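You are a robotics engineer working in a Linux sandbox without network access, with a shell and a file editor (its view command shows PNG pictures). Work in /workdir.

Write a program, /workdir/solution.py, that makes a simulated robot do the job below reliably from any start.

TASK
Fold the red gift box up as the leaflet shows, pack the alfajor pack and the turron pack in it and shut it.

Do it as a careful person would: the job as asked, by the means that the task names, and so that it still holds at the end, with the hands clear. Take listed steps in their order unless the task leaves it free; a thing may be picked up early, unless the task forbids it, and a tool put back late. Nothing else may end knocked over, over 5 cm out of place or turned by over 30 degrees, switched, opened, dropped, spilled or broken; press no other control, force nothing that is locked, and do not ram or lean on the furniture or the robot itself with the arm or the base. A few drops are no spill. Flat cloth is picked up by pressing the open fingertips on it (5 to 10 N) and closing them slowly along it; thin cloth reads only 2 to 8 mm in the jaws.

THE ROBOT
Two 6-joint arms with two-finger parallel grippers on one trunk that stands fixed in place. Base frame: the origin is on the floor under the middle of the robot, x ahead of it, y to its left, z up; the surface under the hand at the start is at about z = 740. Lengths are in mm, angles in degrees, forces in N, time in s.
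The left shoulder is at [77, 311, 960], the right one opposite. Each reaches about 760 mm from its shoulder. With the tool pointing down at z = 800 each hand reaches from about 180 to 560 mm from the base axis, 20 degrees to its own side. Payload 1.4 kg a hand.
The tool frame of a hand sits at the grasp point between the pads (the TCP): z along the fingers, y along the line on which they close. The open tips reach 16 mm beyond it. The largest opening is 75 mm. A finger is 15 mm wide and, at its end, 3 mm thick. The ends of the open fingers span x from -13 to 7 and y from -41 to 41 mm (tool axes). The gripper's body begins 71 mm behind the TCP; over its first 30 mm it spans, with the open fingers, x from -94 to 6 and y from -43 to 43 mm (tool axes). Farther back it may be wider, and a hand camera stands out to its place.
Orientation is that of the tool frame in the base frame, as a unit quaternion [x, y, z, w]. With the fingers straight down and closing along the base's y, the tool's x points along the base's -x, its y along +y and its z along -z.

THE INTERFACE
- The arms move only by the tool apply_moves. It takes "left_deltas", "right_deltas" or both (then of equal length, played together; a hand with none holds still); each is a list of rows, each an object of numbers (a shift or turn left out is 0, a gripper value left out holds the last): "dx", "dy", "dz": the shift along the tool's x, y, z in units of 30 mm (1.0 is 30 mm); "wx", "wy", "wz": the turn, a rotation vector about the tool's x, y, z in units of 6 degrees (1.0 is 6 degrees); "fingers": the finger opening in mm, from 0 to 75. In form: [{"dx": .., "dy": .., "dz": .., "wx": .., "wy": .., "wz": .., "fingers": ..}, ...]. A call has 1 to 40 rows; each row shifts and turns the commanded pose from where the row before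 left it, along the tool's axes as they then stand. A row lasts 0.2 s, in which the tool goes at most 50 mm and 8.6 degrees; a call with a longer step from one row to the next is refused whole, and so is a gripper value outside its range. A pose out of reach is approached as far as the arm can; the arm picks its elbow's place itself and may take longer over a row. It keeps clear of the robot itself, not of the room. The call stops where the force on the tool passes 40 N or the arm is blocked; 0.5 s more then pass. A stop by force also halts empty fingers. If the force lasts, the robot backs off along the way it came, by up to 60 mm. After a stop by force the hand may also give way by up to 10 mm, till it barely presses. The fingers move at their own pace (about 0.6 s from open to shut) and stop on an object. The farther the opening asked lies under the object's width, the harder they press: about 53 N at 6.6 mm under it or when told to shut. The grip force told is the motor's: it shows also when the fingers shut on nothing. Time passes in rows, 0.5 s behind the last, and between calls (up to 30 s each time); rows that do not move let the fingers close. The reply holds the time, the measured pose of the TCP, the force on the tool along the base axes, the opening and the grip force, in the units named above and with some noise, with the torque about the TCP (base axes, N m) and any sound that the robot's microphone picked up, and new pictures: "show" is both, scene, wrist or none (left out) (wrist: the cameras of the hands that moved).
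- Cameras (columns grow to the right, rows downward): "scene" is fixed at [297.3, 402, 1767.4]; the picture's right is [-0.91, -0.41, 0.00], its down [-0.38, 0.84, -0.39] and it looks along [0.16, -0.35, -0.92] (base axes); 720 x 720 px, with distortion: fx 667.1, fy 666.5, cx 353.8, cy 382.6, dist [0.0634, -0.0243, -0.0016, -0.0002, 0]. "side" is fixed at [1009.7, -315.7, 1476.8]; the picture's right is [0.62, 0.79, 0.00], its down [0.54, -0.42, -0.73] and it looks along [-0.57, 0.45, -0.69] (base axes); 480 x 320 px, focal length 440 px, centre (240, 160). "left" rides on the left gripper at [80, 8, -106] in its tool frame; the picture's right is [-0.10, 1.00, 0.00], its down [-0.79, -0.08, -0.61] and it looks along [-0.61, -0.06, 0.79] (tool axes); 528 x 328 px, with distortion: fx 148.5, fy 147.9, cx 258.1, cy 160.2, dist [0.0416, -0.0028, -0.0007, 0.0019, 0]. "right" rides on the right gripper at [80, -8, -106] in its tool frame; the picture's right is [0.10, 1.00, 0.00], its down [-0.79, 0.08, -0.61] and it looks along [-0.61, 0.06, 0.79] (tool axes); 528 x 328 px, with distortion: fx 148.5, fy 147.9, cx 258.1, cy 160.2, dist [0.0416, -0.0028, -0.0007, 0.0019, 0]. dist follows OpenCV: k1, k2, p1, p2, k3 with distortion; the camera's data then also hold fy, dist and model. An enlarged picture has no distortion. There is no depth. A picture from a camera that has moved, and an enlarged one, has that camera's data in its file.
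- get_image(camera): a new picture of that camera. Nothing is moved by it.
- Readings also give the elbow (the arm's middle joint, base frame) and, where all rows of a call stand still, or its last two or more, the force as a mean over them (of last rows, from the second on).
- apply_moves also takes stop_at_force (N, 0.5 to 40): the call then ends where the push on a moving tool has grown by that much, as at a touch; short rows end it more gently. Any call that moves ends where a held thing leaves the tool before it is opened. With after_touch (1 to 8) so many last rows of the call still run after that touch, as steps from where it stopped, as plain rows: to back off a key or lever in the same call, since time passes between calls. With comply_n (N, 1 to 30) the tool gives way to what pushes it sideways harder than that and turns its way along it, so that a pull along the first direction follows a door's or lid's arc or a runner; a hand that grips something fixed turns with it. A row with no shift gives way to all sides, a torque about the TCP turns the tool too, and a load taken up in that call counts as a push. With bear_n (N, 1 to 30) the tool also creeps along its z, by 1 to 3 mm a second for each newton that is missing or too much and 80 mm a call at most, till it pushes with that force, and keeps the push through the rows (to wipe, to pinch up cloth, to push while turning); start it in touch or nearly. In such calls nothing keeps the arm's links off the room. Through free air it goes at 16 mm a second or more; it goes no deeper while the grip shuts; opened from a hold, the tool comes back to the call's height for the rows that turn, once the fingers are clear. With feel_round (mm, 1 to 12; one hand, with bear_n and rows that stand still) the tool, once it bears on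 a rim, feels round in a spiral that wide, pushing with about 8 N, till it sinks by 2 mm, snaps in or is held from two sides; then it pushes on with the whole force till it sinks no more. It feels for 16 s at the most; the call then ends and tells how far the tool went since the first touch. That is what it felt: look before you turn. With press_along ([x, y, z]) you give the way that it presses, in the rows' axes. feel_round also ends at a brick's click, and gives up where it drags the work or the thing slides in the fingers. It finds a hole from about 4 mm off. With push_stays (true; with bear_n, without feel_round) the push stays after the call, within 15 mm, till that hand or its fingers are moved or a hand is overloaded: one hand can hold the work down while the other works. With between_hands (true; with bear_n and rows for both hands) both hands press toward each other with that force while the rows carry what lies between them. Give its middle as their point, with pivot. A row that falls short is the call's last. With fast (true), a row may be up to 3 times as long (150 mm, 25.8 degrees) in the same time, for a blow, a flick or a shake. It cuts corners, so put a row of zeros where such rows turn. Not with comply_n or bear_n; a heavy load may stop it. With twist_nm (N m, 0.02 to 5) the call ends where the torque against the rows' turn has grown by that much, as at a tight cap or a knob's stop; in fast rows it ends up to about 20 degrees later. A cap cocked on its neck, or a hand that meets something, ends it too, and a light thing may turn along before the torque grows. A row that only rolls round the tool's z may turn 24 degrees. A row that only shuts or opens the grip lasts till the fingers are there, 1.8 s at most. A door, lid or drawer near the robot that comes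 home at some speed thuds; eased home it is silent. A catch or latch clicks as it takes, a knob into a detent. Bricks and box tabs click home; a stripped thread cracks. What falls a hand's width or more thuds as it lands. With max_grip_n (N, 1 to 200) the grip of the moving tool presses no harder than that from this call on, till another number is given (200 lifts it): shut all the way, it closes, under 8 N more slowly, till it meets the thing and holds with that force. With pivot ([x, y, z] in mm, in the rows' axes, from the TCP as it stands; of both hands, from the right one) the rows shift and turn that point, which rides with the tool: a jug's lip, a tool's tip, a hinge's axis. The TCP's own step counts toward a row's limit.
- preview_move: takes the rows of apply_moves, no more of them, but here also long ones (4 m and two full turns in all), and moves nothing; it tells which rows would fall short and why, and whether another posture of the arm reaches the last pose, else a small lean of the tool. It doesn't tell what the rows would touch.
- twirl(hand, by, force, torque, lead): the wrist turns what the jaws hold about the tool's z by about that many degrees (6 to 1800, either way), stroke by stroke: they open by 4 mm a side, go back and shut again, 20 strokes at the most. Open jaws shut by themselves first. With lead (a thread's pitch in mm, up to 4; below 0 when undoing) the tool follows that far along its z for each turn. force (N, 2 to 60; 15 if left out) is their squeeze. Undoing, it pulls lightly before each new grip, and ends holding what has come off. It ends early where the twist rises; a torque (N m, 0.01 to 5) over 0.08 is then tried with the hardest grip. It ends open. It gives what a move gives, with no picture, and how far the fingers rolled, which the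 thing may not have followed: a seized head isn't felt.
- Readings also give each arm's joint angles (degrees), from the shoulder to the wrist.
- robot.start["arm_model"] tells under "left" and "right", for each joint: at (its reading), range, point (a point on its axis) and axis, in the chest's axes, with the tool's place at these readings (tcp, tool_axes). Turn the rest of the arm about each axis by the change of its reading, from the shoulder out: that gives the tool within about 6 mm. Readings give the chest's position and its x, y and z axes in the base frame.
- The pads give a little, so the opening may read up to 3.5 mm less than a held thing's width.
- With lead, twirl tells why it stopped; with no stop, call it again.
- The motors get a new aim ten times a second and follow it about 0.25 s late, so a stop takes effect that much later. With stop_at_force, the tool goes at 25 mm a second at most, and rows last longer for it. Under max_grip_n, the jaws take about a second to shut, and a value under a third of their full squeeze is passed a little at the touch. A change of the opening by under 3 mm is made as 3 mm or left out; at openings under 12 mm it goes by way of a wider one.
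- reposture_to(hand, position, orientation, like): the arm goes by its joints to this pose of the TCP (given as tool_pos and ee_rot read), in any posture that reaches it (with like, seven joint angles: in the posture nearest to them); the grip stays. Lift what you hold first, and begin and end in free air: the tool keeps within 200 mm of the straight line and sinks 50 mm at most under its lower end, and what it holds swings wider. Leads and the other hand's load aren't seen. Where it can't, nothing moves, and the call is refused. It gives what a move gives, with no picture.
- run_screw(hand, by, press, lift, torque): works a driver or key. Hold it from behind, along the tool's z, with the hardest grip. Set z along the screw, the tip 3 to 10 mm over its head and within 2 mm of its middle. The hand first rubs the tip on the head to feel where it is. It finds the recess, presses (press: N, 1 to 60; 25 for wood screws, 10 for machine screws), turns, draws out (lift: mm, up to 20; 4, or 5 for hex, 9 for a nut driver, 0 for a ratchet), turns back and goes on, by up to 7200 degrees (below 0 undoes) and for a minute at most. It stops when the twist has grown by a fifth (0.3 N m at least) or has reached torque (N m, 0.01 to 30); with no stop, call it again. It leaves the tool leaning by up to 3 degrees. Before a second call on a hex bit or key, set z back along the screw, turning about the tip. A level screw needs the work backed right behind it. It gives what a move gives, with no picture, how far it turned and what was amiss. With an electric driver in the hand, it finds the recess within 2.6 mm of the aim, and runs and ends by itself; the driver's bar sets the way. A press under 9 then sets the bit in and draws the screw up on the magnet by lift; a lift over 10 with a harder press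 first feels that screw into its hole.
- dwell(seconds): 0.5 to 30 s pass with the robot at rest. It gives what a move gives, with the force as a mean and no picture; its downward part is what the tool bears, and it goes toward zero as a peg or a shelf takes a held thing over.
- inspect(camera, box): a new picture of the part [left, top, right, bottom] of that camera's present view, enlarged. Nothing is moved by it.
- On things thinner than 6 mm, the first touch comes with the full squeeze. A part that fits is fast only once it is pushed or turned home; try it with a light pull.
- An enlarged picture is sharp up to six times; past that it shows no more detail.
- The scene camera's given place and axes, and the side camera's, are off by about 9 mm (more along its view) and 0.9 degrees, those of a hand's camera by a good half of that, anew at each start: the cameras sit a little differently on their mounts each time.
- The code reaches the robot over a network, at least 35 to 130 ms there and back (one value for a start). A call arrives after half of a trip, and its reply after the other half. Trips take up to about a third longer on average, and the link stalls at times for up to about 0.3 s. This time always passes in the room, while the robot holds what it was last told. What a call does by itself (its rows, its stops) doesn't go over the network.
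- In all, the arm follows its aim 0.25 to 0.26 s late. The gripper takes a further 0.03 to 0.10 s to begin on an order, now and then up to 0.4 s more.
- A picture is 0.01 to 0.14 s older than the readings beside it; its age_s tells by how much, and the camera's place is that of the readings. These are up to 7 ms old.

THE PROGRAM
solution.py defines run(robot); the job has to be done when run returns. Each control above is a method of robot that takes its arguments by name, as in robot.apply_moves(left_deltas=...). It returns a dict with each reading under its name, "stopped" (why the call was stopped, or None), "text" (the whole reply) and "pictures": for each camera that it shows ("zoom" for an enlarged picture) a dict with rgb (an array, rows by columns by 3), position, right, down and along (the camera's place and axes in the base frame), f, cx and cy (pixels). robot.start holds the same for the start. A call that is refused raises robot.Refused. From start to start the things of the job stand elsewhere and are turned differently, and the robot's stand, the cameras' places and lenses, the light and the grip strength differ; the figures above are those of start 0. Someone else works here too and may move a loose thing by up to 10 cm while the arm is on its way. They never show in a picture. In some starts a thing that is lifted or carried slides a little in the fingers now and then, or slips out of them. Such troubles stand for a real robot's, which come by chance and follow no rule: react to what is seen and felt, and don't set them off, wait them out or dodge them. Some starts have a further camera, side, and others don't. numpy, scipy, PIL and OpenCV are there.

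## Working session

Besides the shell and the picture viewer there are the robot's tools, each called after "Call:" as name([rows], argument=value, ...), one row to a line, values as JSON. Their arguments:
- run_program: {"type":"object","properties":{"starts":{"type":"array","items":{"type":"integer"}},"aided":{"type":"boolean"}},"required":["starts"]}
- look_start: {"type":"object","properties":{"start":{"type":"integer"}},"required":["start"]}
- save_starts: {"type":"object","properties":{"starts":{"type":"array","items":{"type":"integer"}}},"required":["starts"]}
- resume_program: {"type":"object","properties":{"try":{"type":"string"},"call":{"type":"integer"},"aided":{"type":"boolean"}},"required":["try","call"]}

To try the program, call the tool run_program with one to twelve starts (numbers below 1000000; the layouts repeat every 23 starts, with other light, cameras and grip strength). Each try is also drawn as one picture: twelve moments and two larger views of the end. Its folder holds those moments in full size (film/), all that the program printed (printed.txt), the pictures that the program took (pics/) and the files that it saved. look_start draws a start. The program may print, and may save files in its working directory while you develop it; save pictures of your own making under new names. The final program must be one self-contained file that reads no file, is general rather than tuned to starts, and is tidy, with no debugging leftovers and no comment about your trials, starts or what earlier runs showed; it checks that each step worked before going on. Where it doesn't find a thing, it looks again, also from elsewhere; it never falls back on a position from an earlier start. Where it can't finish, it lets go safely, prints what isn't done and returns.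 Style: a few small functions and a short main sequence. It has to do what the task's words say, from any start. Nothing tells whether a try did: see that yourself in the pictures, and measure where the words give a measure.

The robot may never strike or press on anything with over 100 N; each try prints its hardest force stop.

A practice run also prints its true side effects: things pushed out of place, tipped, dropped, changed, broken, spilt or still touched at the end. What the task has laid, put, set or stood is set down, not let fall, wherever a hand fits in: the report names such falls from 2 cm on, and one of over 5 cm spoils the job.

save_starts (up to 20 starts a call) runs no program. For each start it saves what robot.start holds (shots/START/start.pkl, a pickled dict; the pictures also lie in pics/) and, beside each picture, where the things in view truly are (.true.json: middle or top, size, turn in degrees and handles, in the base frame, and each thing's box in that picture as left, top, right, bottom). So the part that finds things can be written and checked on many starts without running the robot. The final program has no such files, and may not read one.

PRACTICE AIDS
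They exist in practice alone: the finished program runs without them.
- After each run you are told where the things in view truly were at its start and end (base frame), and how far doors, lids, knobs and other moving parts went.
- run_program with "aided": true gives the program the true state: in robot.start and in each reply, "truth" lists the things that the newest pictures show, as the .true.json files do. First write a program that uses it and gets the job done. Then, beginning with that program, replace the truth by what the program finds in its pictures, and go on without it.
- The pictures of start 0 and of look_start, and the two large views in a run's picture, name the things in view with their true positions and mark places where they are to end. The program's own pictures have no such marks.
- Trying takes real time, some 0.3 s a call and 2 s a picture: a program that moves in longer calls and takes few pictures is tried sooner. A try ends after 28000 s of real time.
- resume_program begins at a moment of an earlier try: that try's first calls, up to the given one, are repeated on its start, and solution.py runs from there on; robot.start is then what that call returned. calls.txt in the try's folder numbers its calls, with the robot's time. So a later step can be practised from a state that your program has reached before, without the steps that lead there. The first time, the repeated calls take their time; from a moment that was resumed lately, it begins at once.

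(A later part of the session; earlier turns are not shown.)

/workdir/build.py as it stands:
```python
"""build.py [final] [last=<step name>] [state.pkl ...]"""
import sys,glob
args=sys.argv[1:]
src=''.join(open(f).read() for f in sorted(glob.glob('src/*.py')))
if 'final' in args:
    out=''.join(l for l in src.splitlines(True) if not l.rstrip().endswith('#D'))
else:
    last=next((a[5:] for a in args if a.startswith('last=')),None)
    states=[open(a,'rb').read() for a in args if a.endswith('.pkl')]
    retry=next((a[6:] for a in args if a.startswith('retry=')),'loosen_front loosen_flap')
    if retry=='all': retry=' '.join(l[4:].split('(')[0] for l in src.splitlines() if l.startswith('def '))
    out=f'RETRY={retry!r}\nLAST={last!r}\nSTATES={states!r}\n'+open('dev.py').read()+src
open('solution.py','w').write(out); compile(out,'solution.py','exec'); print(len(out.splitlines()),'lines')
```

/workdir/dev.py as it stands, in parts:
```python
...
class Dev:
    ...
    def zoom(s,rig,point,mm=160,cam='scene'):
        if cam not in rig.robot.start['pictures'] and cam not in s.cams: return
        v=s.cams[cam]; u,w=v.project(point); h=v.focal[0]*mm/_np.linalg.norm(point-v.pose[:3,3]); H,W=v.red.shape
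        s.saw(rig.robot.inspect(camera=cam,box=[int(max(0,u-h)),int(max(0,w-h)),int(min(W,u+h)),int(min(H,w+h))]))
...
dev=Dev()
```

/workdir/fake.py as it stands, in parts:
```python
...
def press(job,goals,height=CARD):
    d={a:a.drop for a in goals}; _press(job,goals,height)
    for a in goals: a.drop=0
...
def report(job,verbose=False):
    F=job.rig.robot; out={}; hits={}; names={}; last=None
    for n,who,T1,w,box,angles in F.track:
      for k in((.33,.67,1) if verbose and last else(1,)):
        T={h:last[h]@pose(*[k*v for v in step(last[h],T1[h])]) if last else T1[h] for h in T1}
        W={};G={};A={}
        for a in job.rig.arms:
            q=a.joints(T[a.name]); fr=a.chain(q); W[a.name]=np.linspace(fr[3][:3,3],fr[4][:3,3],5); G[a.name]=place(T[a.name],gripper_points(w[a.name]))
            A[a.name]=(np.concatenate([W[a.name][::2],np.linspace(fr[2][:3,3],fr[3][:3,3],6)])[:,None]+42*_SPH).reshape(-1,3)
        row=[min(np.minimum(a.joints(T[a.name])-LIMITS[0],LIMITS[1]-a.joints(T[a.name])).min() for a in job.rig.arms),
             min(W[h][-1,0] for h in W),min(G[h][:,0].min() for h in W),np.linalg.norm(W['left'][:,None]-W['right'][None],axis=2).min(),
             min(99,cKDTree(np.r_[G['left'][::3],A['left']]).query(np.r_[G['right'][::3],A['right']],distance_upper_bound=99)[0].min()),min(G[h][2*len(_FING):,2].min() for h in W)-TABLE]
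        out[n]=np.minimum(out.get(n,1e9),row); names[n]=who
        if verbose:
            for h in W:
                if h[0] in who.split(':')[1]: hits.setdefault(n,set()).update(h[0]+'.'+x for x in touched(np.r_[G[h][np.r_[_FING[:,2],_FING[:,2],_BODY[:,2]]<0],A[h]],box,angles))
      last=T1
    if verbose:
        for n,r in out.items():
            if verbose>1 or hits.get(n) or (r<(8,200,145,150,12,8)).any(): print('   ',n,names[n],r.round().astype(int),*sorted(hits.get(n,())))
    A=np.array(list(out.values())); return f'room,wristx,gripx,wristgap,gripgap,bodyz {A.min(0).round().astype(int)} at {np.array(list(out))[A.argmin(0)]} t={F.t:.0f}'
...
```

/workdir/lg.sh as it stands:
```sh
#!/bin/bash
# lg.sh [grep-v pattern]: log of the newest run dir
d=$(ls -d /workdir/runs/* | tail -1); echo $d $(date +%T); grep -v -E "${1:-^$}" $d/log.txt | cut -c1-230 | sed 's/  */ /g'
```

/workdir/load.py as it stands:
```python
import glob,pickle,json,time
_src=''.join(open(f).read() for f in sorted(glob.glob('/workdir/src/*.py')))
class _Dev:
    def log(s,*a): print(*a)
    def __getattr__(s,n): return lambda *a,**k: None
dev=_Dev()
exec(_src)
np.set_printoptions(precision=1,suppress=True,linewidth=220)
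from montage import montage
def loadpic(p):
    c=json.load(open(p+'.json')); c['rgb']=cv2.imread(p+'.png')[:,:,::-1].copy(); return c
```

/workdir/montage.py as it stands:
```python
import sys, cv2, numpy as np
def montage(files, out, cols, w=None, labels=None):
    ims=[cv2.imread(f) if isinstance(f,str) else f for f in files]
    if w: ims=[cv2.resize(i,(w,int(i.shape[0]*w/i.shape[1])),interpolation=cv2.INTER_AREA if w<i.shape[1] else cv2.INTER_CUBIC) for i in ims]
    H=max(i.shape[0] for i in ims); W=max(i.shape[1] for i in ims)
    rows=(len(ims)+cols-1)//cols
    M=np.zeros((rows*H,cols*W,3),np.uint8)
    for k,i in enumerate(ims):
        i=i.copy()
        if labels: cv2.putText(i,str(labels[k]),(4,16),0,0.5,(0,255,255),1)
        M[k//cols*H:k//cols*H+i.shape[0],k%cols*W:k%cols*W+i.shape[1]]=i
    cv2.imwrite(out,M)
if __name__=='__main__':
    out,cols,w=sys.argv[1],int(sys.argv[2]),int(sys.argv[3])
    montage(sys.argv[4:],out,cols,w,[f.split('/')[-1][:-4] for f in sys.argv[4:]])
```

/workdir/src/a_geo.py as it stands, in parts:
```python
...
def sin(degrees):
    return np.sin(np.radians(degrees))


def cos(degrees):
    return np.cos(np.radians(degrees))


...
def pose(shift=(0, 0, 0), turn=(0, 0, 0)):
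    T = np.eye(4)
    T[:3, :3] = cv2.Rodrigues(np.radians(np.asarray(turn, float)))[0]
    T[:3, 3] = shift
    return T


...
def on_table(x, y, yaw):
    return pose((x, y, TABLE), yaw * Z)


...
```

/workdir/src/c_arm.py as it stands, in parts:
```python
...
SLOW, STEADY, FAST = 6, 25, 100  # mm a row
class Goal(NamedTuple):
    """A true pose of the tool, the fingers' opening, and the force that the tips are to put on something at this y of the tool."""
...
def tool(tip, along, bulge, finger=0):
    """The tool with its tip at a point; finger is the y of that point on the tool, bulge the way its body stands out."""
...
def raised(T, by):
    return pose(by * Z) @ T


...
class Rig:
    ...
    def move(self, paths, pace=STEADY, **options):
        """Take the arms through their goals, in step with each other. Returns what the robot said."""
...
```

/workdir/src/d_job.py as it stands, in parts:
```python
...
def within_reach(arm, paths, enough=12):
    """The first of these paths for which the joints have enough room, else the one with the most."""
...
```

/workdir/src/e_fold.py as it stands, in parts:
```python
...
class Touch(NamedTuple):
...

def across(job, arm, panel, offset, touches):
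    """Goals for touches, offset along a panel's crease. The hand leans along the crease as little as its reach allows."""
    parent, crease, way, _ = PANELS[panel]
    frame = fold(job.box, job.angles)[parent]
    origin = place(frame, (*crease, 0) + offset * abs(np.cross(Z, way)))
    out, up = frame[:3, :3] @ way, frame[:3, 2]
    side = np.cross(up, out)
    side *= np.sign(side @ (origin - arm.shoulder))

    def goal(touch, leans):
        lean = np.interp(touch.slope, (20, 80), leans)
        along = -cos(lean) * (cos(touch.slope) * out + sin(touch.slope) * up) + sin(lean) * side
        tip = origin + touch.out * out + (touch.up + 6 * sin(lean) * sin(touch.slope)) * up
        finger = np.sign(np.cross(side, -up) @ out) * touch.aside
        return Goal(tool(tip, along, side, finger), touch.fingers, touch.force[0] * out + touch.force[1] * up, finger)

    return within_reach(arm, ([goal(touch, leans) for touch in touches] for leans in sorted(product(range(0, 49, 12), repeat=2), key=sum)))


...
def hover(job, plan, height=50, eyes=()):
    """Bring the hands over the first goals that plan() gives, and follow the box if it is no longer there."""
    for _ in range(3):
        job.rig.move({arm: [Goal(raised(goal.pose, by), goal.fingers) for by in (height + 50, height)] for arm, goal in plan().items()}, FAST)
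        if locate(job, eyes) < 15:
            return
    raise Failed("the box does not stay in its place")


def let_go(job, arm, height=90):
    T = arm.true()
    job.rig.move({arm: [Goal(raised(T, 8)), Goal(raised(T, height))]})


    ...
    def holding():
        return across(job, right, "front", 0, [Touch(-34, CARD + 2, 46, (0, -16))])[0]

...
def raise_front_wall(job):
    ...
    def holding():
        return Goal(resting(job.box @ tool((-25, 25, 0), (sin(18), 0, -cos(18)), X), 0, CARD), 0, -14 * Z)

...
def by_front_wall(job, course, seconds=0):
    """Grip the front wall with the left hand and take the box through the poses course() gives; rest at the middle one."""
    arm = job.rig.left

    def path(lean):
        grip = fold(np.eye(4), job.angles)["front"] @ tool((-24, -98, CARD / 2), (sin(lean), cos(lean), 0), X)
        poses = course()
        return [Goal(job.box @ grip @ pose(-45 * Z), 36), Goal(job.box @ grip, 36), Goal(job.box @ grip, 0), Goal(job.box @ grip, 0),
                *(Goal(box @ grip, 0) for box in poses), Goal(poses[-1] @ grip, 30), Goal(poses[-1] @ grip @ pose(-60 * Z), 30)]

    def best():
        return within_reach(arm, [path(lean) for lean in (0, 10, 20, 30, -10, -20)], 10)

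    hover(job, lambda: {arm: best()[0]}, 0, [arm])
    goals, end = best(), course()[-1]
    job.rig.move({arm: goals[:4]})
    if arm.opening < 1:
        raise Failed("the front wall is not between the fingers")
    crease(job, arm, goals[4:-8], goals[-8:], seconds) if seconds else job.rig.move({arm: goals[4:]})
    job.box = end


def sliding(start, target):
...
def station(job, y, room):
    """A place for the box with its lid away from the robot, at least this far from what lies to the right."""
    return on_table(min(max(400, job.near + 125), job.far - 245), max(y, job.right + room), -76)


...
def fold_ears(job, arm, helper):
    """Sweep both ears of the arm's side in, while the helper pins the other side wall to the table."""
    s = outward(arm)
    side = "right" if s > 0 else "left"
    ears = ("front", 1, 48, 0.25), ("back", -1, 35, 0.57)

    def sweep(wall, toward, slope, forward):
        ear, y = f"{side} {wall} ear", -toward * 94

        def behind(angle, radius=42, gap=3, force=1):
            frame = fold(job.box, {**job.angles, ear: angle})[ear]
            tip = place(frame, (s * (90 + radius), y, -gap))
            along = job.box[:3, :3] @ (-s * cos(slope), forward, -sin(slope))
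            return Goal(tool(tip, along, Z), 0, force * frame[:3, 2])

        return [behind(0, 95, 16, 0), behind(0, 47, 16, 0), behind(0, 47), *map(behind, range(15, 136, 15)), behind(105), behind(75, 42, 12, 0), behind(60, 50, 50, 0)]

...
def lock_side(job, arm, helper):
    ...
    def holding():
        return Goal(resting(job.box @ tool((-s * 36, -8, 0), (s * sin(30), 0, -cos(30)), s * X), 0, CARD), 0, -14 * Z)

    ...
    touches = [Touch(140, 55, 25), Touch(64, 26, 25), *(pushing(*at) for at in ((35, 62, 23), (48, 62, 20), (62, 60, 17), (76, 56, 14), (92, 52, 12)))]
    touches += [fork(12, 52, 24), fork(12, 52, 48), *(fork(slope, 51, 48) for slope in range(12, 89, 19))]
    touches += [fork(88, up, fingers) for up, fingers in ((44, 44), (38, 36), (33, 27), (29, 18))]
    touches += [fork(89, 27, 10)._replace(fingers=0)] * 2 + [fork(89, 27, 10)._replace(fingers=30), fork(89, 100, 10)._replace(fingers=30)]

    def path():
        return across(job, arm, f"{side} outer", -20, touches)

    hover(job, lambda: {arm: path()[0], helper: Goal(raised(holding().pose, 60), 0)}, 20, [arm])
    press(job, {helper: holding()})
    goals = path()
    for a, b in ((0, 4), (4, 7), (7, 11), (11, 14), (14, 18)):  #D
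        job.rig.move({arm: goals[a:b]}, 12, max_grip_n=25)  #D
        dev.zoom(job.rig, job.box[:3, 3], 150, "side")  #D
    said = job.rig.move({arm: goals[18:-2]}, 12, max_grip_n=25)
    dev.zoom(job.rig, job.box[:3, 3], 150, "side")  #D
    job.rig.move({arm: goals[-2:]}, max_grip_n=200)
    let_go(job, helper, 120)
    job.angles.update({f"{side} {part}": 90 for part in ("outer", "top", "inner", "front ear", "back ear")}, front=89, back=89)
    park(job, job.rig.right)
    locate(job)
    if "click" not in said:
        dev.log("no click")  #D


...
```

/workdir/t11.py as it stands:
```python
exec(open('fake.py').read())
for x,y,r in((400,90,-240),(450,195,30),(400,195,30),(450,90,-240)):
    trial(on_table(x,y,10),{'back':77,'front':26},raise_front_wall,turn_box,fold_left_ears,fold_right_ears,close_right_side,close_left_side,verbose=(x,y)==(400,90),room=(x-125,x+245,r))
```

```bash
cd /workdir; python3 - <<'E'
p='src/e_fold.py'; s=open(p).read()
s=s.replace("for lean in (0, 10, 20, 30, -10, -20)], 10)","for lean in (0, 15, 30, 45, -15)])")
s=s.replace('''        job.rig.move({arm: [Goal(raised(goal.pose, by), goal.fingers) for by in (height + 50, height)] for arm, goal in plan().items()}, FAST)
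''','''        job.rig.move({arm: within_reach(arm, ([Goal(raised(goal.pose, height + by), goal.fingers) for by in (more, 0)] for more in (50, 25, 0)), 3)
                      for arm, goal in plan().items()}, FAST)
''')
s=s.replace("tool((-25, 25, 0), (sin(18)","tool((-25, 21, 0), (sin(18)")
s=s.replace("-toward * 94","-toward * 99").replace('("back", -1, 35, 0.57)','("back", -1, 38, 0.57)')
s=s.replace("helper: Goal(raised(holding().pose, 60), 0)}, 20, [arm])\n    press(job, {helper: holding()})","helper: Goal(holding().pose @ pose(-80 * Z), 0)}, 10, [arm])\n    press(job, {helper: holding()})")
s=s.replace("    let_go(job, helper, 120)\n","    job.rig.move({helper: [Goal(raised(holding().pose @ pose(-back * Z), 5)) for back in (0, 90)]})\n")
s=s.replace("tool((-s * 36, -8, 0), (s * sin(30), 0, -cos(30)), s * X)","tool((-s * 26, -8, 0), (s * sin(36), 0, -cos(36)), s * X)")
open(p,'w').write(s)
s=open('fake.py').read()
s=s.replace("min(G[h][:,0].min() for h in W)","min(G[h][G[h][:,2]<930][:,0].min(initial=300) for h in W)")
open('fake.py','w').write(s)
E
sed -i 's/verbose=(x,y)==(400,90)/verbose=(x,y) in((400,90),(400,195))/' t11.py; time python3 t11.py
```

```text
    4 raise_front_wall/press/press:l [ 47 354 221 288  99  66] l.lid
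    5 raise_front_wall/crease:r [ 47 354 221 188  22  30] r.front
    7 raise_front_wall/let_go:l [ 26 354 221 260  98  69] l.lid
    9 turn_box/by_front_wall/hover:l [  7 259 300 543  99 153]
    10 turn_box/by_front_wall:l [ 12 259 288 545  99 109] l.front
    11 turn_box/by_front_wall:l [ 12 259 237 560  99 109] l.Lwing l.front l.lid
    13 fold_left_ears/fold_ears/hover:lr [ 13 223 143 468  99  87]
    33 close_right_side/by_front_wall:l [ 12 259 247 768  99  53] l.front
    34 close_right_side/by_front_wall/crease:l [  9 259 260 473  99  60] l.front
    35 close_right_side/by_front_wall/crease:l [ 12 259 243 482  99  53] l.front
    38 lock_side/press/press:l [ 24 362 300 498  99  44] l.LFear l.front
    39 close_right_side/lock_side:r [ 17 362 300 410  99  16] r.Rinner
    40 close_right_side/lock_side:r [ 12 362 300 378  99  24] r.Rinner
    41 close_right_side/lock_side:r [ 12 362 300 339  61  27] r.Rinner r.Router r.Rtop
    43 close_right_side/lock_side:r [ 34 362 268 182  22  44] r.RFear
    44 close_right_side/lock_side:r [ 39 362 272 194  35  44] r.RFear
    45 close_right_side/lock_side:r [ 30 362 272 194  36  44] r.RFear
    46 close_right_side/lock_side:l [ 30 356 300 202  49  45] l.LFear l.front
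    47 close_right_side/lock_side/park:r [ 12 259 300 242  79 124] r.flap
    49 close_left_side/by_front_wall:l [ 12 259 287 618  99 116] l.front
    50 close_left_side/by_front_wall/crease:l [ 12 259 250 557  99  54] l.front
    51 close_left_side/by_front_wall/crease:l [ 12 259 251 548  99  58] l.front
    52 close_left_side/lock_side/hover:lr [ 13 275 192 555  99  55] l.Lwing l.lid
    54 lock_side/press/press:r [ 27 328 192 498  99  38] r.RBear r.RFear r.Rinner r.Router r.Rtop r.floor r.front
    55 close_left_side/lock_side:l [ 17 328 192 410  99  16] l.Linner
    56 close_left_side/lock_side:l [ 12 350 215 378  97  24] l.Linner
    57 close_left_side/lock_side:l [ 12 359 224 338  61  27] l.Linner l.Louter l.Ltop l.Lwing
    58 close_left_side/lock_side:l [ 33 369 232 185  21  38] l.Lwing l.flap l.lid
    59 close_left_side/lock_side:l [ 46 403 258 186  22  38] l.LFear l.Lwing l.flap l.lid
    60 close_left_side/lock_side:l [ 51 403 258 197  35  38] l.Lwing l.flap l.lid
    61 close_left_side/lock_side:l [ 36 403 258 197  36  38] l.LBear l.LFear l.Lwing l.flap l.lid
    62 close_left_side/lock_side:r [ 36 403 300 203  48  40] r.RBear r.RFear r.Rinner r.Router r.Rtop r.floor r.front
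[400.  90.] -240 room,wristx,gripx,wristgap,gripgap,bodyz [  7 223 143 178  18  16] at [ 9 16 13  6  6 39] t=157
FAILED close_left_side the right hand cannot reach [462. 109. 835.]
[450. 195.] 30 room,wristx,gripx,wristgap,gripgap,bodyz [  7 259 171 174  15  14] at [ 9 12 13  6  6 39] t=139
    4 raise_front_wall/press/press:l [ 45 353 220 288  99  68] l.lid
    5 raise_front_wall/crease:r [ 34 353 220 187  22  30] r.front
    7 raise_front_wall/let_go:l [ 31 353 220 265  96  71] l.lid
    10 turn_box/by_front_wall:l [ 12 259 288 646  99 109] l.front
    11 turn_box/by_front_wall:l [ 12 259 237 662  99 109] l.Lwing l.back l.flap l.front l.lid
    13 fold_left_ears/fold_ears/hover:lr [  3 223 130 487  99  87]
    14 fold_ears/press/press:r [  3 223 159 487  99  74]
    15 fold_ears/press/press:r [  3 223 159 488  99  51] r.Rinner
    16 fold_left_ears/fold_ears/crease:l [  3 223 159 367  99  51]
    20 fold_left_ears/fold_ears/let_go:r [ 31 311 259 472  99  25] r.Rinner
    33 close_right_side/by_front_wall:l [ 12 259 251 853  99  92] l.front
    34 close_right_side/by_front_wall/crease:l [ 12 259 262 584  99 100] l.front
    35 close_right_side/by_front_wall/crease:l [ 12 259 247 591  99  92] l.front
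    39 close_right_side/lock_side:r [ 25 366 300 411  99  15] r.Rinner
    40 close_right_side/lock_side:r [ 23 366 300 379  97  24] r.Rinner
    41 close_right_side/lock_side:r [ 24 366 300 337  56  27] r.Rinner r.Router r.Rtop
    42 close_right_side/lock_side:r [ 29 295 218 205  19  44] r.RFear
    43 close_right_side/lock_side:r [ 29 296 218 206  20  41] r.RFear
    44 close_right_side/lock_side:r [ 29 299 222 218  36  39] r.RFear
    45 close_right_side/lock_side:r [ 29 299 223 217  37  39] r.RFear
    49 close_left_side/by_front_wall:l [ 12 259 293 713  99  88] l.front
    50 close_left_side/by_front_wall/crease:l [ 12 259 253 640  99  88] l.front
    51 close_left_side/by_front_wall/crease:l [ 12 259 254 616  99  88] l.RFear l.Router l.Rtop l.front
    52 close_left_side/lock_side/hover:lr [  7 278 171 558  99  54] l.Lwing l.flap l.lid
    54 lock_side/press/press:r [ 14 292 171 501  99  32] r.RBear r.RFear r.Rinner r.Router r.Rtop r.floor r.front
    55 close_left_side/lock_side:l [ 15 292 171 417  99  15] l.Linner
    56 close_left_side/lock_side:l [ 11 311 192 385  96  24] l.Linner
    57 close_left_side/lock_side:l [ 10 319 202 342  64  27] l.Linner l.Louter l.Ltop l.Lwing
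    58 close_left_side/lock_side:l [ 26 337 212 192  28  32] l.Lwing l.flap l.lid
    59 close_left_side/lock_side:l [ 26 403 258 192  29  32] l.LFear l.Lwing l.flap l.lid
    60 close_left_side/lock_side:l [ 26 403 257 202  41  32] l.LFear l.Lwing l.flap l.lid
    61 close_left_side/lock_side:l [ 26 403 257 202  42  32] l.LFear l.Lwing l.flap l.lid
    62 close_left_side/lock_side:r [ 24 403 300 210  48  35] r.RBear r.RFear r.Rinner r.Router r.Rtop r.floor r.front
[400. 195.] 30 room,wristx,gripx,wristgap,gripgap,bodyz [  3 223 130 178  16  15] at [14 14 13  6  6 55] t=162
[450.  90.] -240 room,wristx,gripx,wristgap,gripgap,bodyz [  1 259 186 178  17  15] at [34 12 13  6  6 39] t=158
real	0m21.188s
user	0m20.998s
sys	0m0.127s
```

```bash
cd /workdir; python3 - <<'E'
p='src/e_fold.py'; s=open(p).read()
s=s.replace("def across(job, arm, panel, offset, touches):","def across(job, arm, panel, offset, touches, least=0):")
s=s.replace("for leans in sorted(product(range(0, 49, 12), repeat=2), key=sum)))","for leans in choices))")
s=s.replace("    def goal(touch, leans):\n","    choices = sorted(product(range(0, 49, 12), range(least, 49, 12)), key=sum)\n\n    def goal(touch, leans):\n").replace("arm.shoulder))\n\n    choices","arm.shoulder))\n    choices")
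s=s.replace('across(job, arm, f"{side} outer", -20, touches)','across(job, arm, f"{side} outer", -10, touches, 24)')
s=s.replace("tool((-s * 26, -8, 0), (s * sin(36)","tool((-s * 20, 0, 0), (s * sin(36)")
s=s.replace("on_table(min(max(400, job.near + 125), job.far - 245), max(y, job.right + room), -76)","on_table(min(max(400, job.near + 85), job.far - 245), max(y, job.right + room), -76)")
s=s.replace('''Goal(poses[-1] @ grip, 30), Goal(poses[-1] @ grip @ pose(-60 * Z), 30)]''','''Goal(poses[-1] @ grip, 30), Goal(poses[-1] @ grip @ pose(-45 * Z), 30),
                Goal(poses[-1] @ pose(-40 * Y) @ grip @ pose(-60 * Z), 30)]''')
s=s.replace("goals[4:-8], goals[-8:]","goals[4:-9], goals[-9:]")
s=s.replace("behind(0, 95, 16, 0)","behind(0, 75, 16, 0)").replace('("front", 1, 48, 0.25)','("front", 1, 50, 0.3)')
s=s.replace("    job.box = end\n","    job.box = end\n    dev.zoom(job.rig, job.box[:3, 3], 260)  #D\n")
open(p,'w').write(s)
E
sed -i 's/verbose=(x,y) in((400,90),(400,195))/verbose=(x,y) in((400,90),)/' t11.py; time python3 t11.py;  python3 build.py runs/026_start6/state_raise_front_wall.pkl; grep -n "" runs/026_start6/calls.txt | sed -n '112,118p' | cut -c1-150
```

```text
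    4 raise_front_wall/press/press:l [ 47 354 221 288  99  66] l.lid
    5 raise_front_wall/crease:r [ 47 354 221 188  22  30] r.front
    7 raise_front_wall/let_go:l [ 26 354 221 260  98  69] l.lid
    9 turn_box/by_front_wall/hover:l [  7 259 300 543  99 153]
    10 turn_box/by_front_wall:l [ 12 259 288 545  99 109] l.front
    11 turn_box/by_front_wall:l [ 12 259 225 560  99 109] l.Lwing l.front l.lid
    13 fold_left_ears/fold_ears/hover:lr [ 13 223 144 445  99  90]
    33 close_right_side/by_front_wall:l [ 12 259 247 768  99  53] l.front
    34 close_right_side/by_front_wall/crease:l [  9 259 260 473  99  60] l.front
    35 close_right_side/by_front_wall/crease:l [ 12 232 204 482  99  53] l.front
    39 close_right_side/lock_side:r [ 17 371 300 404  99  16] r.Rinner
    40 close_right_side/lock_side:r [ 12 371 300 372  94  24] r.Rinner
    41 close_right_side/lock_side:r [ 12 371 300 334  55  27] r.Rinner r.Router r.Rtop r.Rwing
    43 close_right_side/lock_side:r [ 48 371 255 178  18  43] r.RFear
    44 close_right_side/lock_side:r [ 48 371 259 190  32  43] r.RFear
    45 close_right_side/lock_side:r [ 48 371 259 191  33  43] r.RFear
    49 close_left_side/by_front_wall:l [ 12 259 287 618  99 116] l.front
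    50 close_left_side/by_front_wall/crease:l [ 12 259 250 557  99  54] l.front
    51 close_left_side/by_front_wall/crease:l [ 12 259 248 534  99  58] l.front
    52 close_left_side/lock_side/hover:lr [ 13 275 198 540  99  55] l.Lwing l.lid
    54 lock_side/press/press:r [ 26 331 198 493  99  37] r.RBear r.Rinner r.Router r.Rtop r.floor r.front
    55 close_left_side/lock_side:l [ 17 331 198 404  99  16] l.Linner
    56 close_left_side/lock_side:l [ 12 360 225 372  91  24] l.Linner
    57 close_left_side/lock_side:l [ 12 363 231 334  55  27] l.Linner l.Louter l.Ltop l.Lwing
    58 close_left_side/lock_side:l [ 35 340 220 175  13  37] l.Lwing l.lid
    59 close_left_side/lock_side:l [ 48 337 218 175  14  37] l.LFear
    60 close_left_side/lock_side:l [ 48 337 218 189  27  37] l.LFear
    61 close_left_side/lock_side:l [ 48 337 218 189  28  37] l.LFear
    62 close_left_side/lock_side:r [ 45 337 222 193  41  40] r.Rinner r.Rtop r.floor r.front
[400.  90.] -240 room,wristx,gripx,wristgap,gripgap,bodyz [  7 223 144 175  13  16] at [ 9 13 13 58 58 39] t=157
[450. 195.] 30 room,wristx,gripx,wristgap,gripgap,bodyz [  7 233 139 174  13  13] at [ 9 13 13  6 42 55] t=161
[400. 195.] 30 room,wristx,gripx,wristgap,gripgap,bodyz [ 10 223 131 178  13  13] at [56 13 13  6 42 55] t=161
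[450.  90.] -240 room,wristx,gripx,wristgap,gripgap,bodyz [  8 233 153 174  13  15] at [34 13 13 58 58 39] t=157
1059 lines
112:112 160.6 s apply_moves
113:113 160.7 s get_image
114:114 162.9 s apply_moves
115:115 164.7 s apply_moves
116:116 165.9 s apply_moves
117:117 166.7 s apply_moves
118:118 168.1 s apply_moves
real	0m17.057s
user	0m16.588s
sys	0m0.138s
```

Call:
resume_program(try="026_start6", call=114, aided=true)

```text
start 6: the program ran to its end; ended at 203 s after 24 calls; force stops 0; side effects: sweet box right inner is still touched; picture: runs/027_start6/film.png
truly, at the start (base frame, mm): red gift box middle [442.0, 113.0, 741.0], turned -122.0 degrees; alfajor pack middle [537.0, -306.0, 758.0], turned 93.0 degrees; red gift box inside top [445.0, 111.0, 743.0], turned -122.0 degrees; turron pack middle [447.0, -311.0, 758.0], turned 93.0 degrees; red gift box left front ear middle [427.0, 260.0, 741.0], turned to -0.0 degrees (shut 90.0, open 0.0); sweets board middle [492.0, -308.0, 744.0], turned 93.0 degrees; red gift box front wall middle [365.0, 161.0, 741.0], turned to 0.0 degrees (shut 90.0, open 0.0); red gift box left inner wall middle [546.0, 281.0, 741.0], turned to 0.0 degrees (shut 90.0, open 0.0); red gift box left wall top middle [528.0, 251.0, 741.0], turned to 0.0 degrees (shut 90.0, open 0.0); red gift box left outer wall middle [509.0, 220.0, 741.0], turned to -0.0 degrees (shut 90.0, open 0.0)
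truly, at the end (base frame, mm): red gift box middle [408.0, 141.0, 742.0], turned -71.0 degrees; alfajor pack middle [537.0, -306.0, 758.0], turned 93.0 degrees; red gift box inside top [412.0, 142.0, 743.0], turned -71.0 degrees; turron pack middle [447.0, -311.0, 758.0], turned 93.0 degrees; red gift box right inner wall middle [473.0, -45.0, 741.0], turned to 0.4 degrees (shut 90.0, open 0.0); red gift box right wall top middle [461.0, -12.0, 741.0], turned to -0.3 degrees (shut 90.0, open 0.0); red gift box right outer wall middle [449.0, 22.0, 741.0], turned to -0.0 degrees (shut 90.0, open 0.0); red gift box left front ear middle [304.0, 228.0, 771.0], turned to 0.1 degrees (shut 90.0, open 0.0); red gift box right front ear middle [380.0, 8.0, 771.0], turned to -0.0 degrees (shut 90.0, open 0.0); red gift box left wall top middle [355.0, 294.0, 742.0], turned to -0.0 degrees (shut 90.0, open 0.0); red gift box left inner wall middle [344.0, 327.0, 742.0], turned to -0.1 degrees (shut 90.0, open 0.0); red gift box right back ear middle [511.0, 53.0, 771.0], turned to -0.9 degrees (shut 90.0, open 0.0); red gift box left outer wall middle [367.0, 260.0, 742.0], turned to 0.1 degrees (shut 90.0, open 0.0); red gift box right lid wing middle [531.0, 71.0, 860.0], turned to 0.3 degrees (shut 90.0, open 0.0); red gift box left back ear middle [434.0, 273.0, 771.0], turned to -0.9 degrees (shut 90.0, open 0.0); red gift box front wall middle [341.0, 118.0, 772.0], turned to 68.9 degrees (shut 90.0, open 0.0)
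truly, parts that move: red gift box left front ear turns from 90 (shut) to 0 (open) degrees: -0 at the start, -0 to 0.1 on the way, 0.1 at the end; red gift box front wall turns from 90 (shut) to 0 (open) degrees: 0 at the start, 0 to 117.8 on the way, 68.9 at the end; red gift box left inner wall turns from 90 (shut) to 0 (open) degrees: 0 at the start, -0.1 to 0 on the way, -0.1 at the end; red gift box left wall top turns from 90 (shut) to 0 (open) degrees: 0 at the start, 0 to 0 on the way, -0 at the end; red gift box left outer wall turns from 90 (shut) to 0 (open) degrees: -0 at the start, -0 to 1.1 on the way, 0.1 at the end; red gift box right front ear turns from 90 (shut) to 0 (open) degrees: -0 at the start, -0 to -0 on the way, -0 at the end; red gift box tuck flap turns from 90 (shut) to 0 (open) degrees: -0 at the start, -13.5 to 55.3 on the way, -1.1 at the end; red gift box right outer wall turns from 90 (shut) to 0 (open) degrees: 0.1 at the start, 0 to 0.8 on the way, -0 at the end
Stopped while fold_left_ears: a move was cut short: a pose was out of reach. Not done: fold_left_ears, fold_right_ears, close_right_side, close_left_side.
```

```bash
cd /workdir; ./lg.sh; ls runs/027_start6/pics/*.png | tail -4 | xargs python3 montage.py v/m.png 4 380
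```

```text
/workdir/runs/027_start6 21:41:09
[115 0s] === state before raise_front_wall call 115
[116 165s] L tip [419.9 114.8 999.1] off [-2.7 2.7 -0.9] F [-0.3 -0.1 0.5] w 0.0
[117 166s] L tip [363.6 129.4 773.9] off [-2.2 2. -1. ] F [ 0.4 -0.1 -0.5] w 0.0
[117 166s] R tip [383.7 -31.9 798.6] off [ 2. -0.2 -1.4] F [ 2. -0.4 -1.2] w 0.0
[118 167s] L tip [364.2 129.3 750.3] off [-1.5 1.8 -0.5] F [-0.3 0.3 1.1] w 0.0
[119 168s] L tip [361.3 130.7 742.1] off [-4.4 3.2 -2.8] F [ 0.3 -0.6 13.5] w 0.0
[119 168s] drop left 1.0
[120 171s] R tip [370.5 69.2 782.5] off [-0.6 -5.1 -3.9] F [ 0.8 -3.9 1.4] w 0.0
[121 171s] truth ([398.0, 121.0, 741.0], 8.0, 0) {'front wall': 117.3, 'back wall': 76.8}
[123 180s] R tip [381.6 -12.5 808.4] off [ 1.9 -0.7 -1.6] F [ 1.9 1. -0.7] w 0.0
[124 180s] truth ([398.0, 121.0, 741.0], 8.0, 0) {'front wall': 69.4, 'back wall': 76.8}
[124 180s] scene fit [392.7 109.4] 5.6 [209, 209] {'front': 70}
[125 183s] L tip [357.4 133. 941. ] off [-1.7 0.9 -1.8] F [-0.9 -0.4 -0.3] w 0.0
[126 185s] R tip [ 233.1 -478.6 964.1] off [ 3.1 1.4 -0.9] F [-0.7 -0.1 -1.3] w 0.0
[126 185s] === state before turn_box call 126
[127 186s] L tip [365.3 21.9 820. ] off [-0.5 2.8 1. ] F [ 0.2 -0.2 0.2] w 36.0
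[128 186s] truth ([398.0, 121.0, 741.0], 8.0, 0) {'front wall': 69.4, 'back wall': 76.7}
[128 186s] scene fit [392.5 109.5] 5.7 [166, 164] {}
[129 186s] truth ([398.0, 121.0, 741.0], 8.0, 0) {'front wall': 69.4, 'back wall': 76.7}
[129 186s] hand fit [390.7 109.6] 5.3 104 {}
[130 189s] L tip [372.6 37.3 776.5] off [-1. 2. -1.6] F [ 1.5 -0.2 1.4] w 2.4
[131 195s] L tip [262.3 137.1 832.6] off [ 0.2 0.7 -0. ] F [ 0. -0.3 0.7] w 30.3
[132 195s] truth ([408.0, 141.0, 741.0], -71.0, 0) {'front wall': 68.9, 'back wall': 73.8}
[133 197s] L tip [228.4 480.3 962. ] off [-1.6 0.3 -3. ] F [1. 0.6 0.7] w 30.3
[133 197s] === state before fold_left_ears call 133
[134 199s] L tip [273.4 268.4 802.4] off [-0.2 -0.1 -0.7] F [0.1 1. 0.4] w 0.0
[134 199s] R tip [434.8 -49. 775.6] off [-0.2 2.9 1.6] F [0.9 0.4 1.3] w 0.0
[135 199s] truth ([408.0, 141.0, 741.0], -71.0, 0) {'front wall': 68.9}
[135 199s] scene fit [403.1 129.6] -73.1 [84, 82] {}
[136 199s] truth ([408.0, 141.0, 741.0], -71.0, 0) {'front wall': 68.9}
[136 199s] hand fit [402.1 129.3] -72.9 215 {}
[137 201s] R tip [446.8 -48.8 751.2] off [-0. 1.7 1. ] F [ 0.2 -0.4 0.3] w 0.0
[138 202s] R tip [447.4 -49. 745.7] off [0.5 1.5 1.5] F [ 0.2 0.7 18.9] w 0.0
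[138 202s] drop right -1.3
[139 203s] !! left hand out of reach, approached as far as the arm can: row 2 (row 2: the arm would meet the robot's body; short by 6.0 mm and 1.0 degrees)
[139 203s] L tip [273.1 265.6 787.8] off [-70.4 87.9 -2.5] F [1. 1.3 0.3] w 0.0
[139 203s] FAILED fold_left_ears a move was cut short: a pose was out of reach
```

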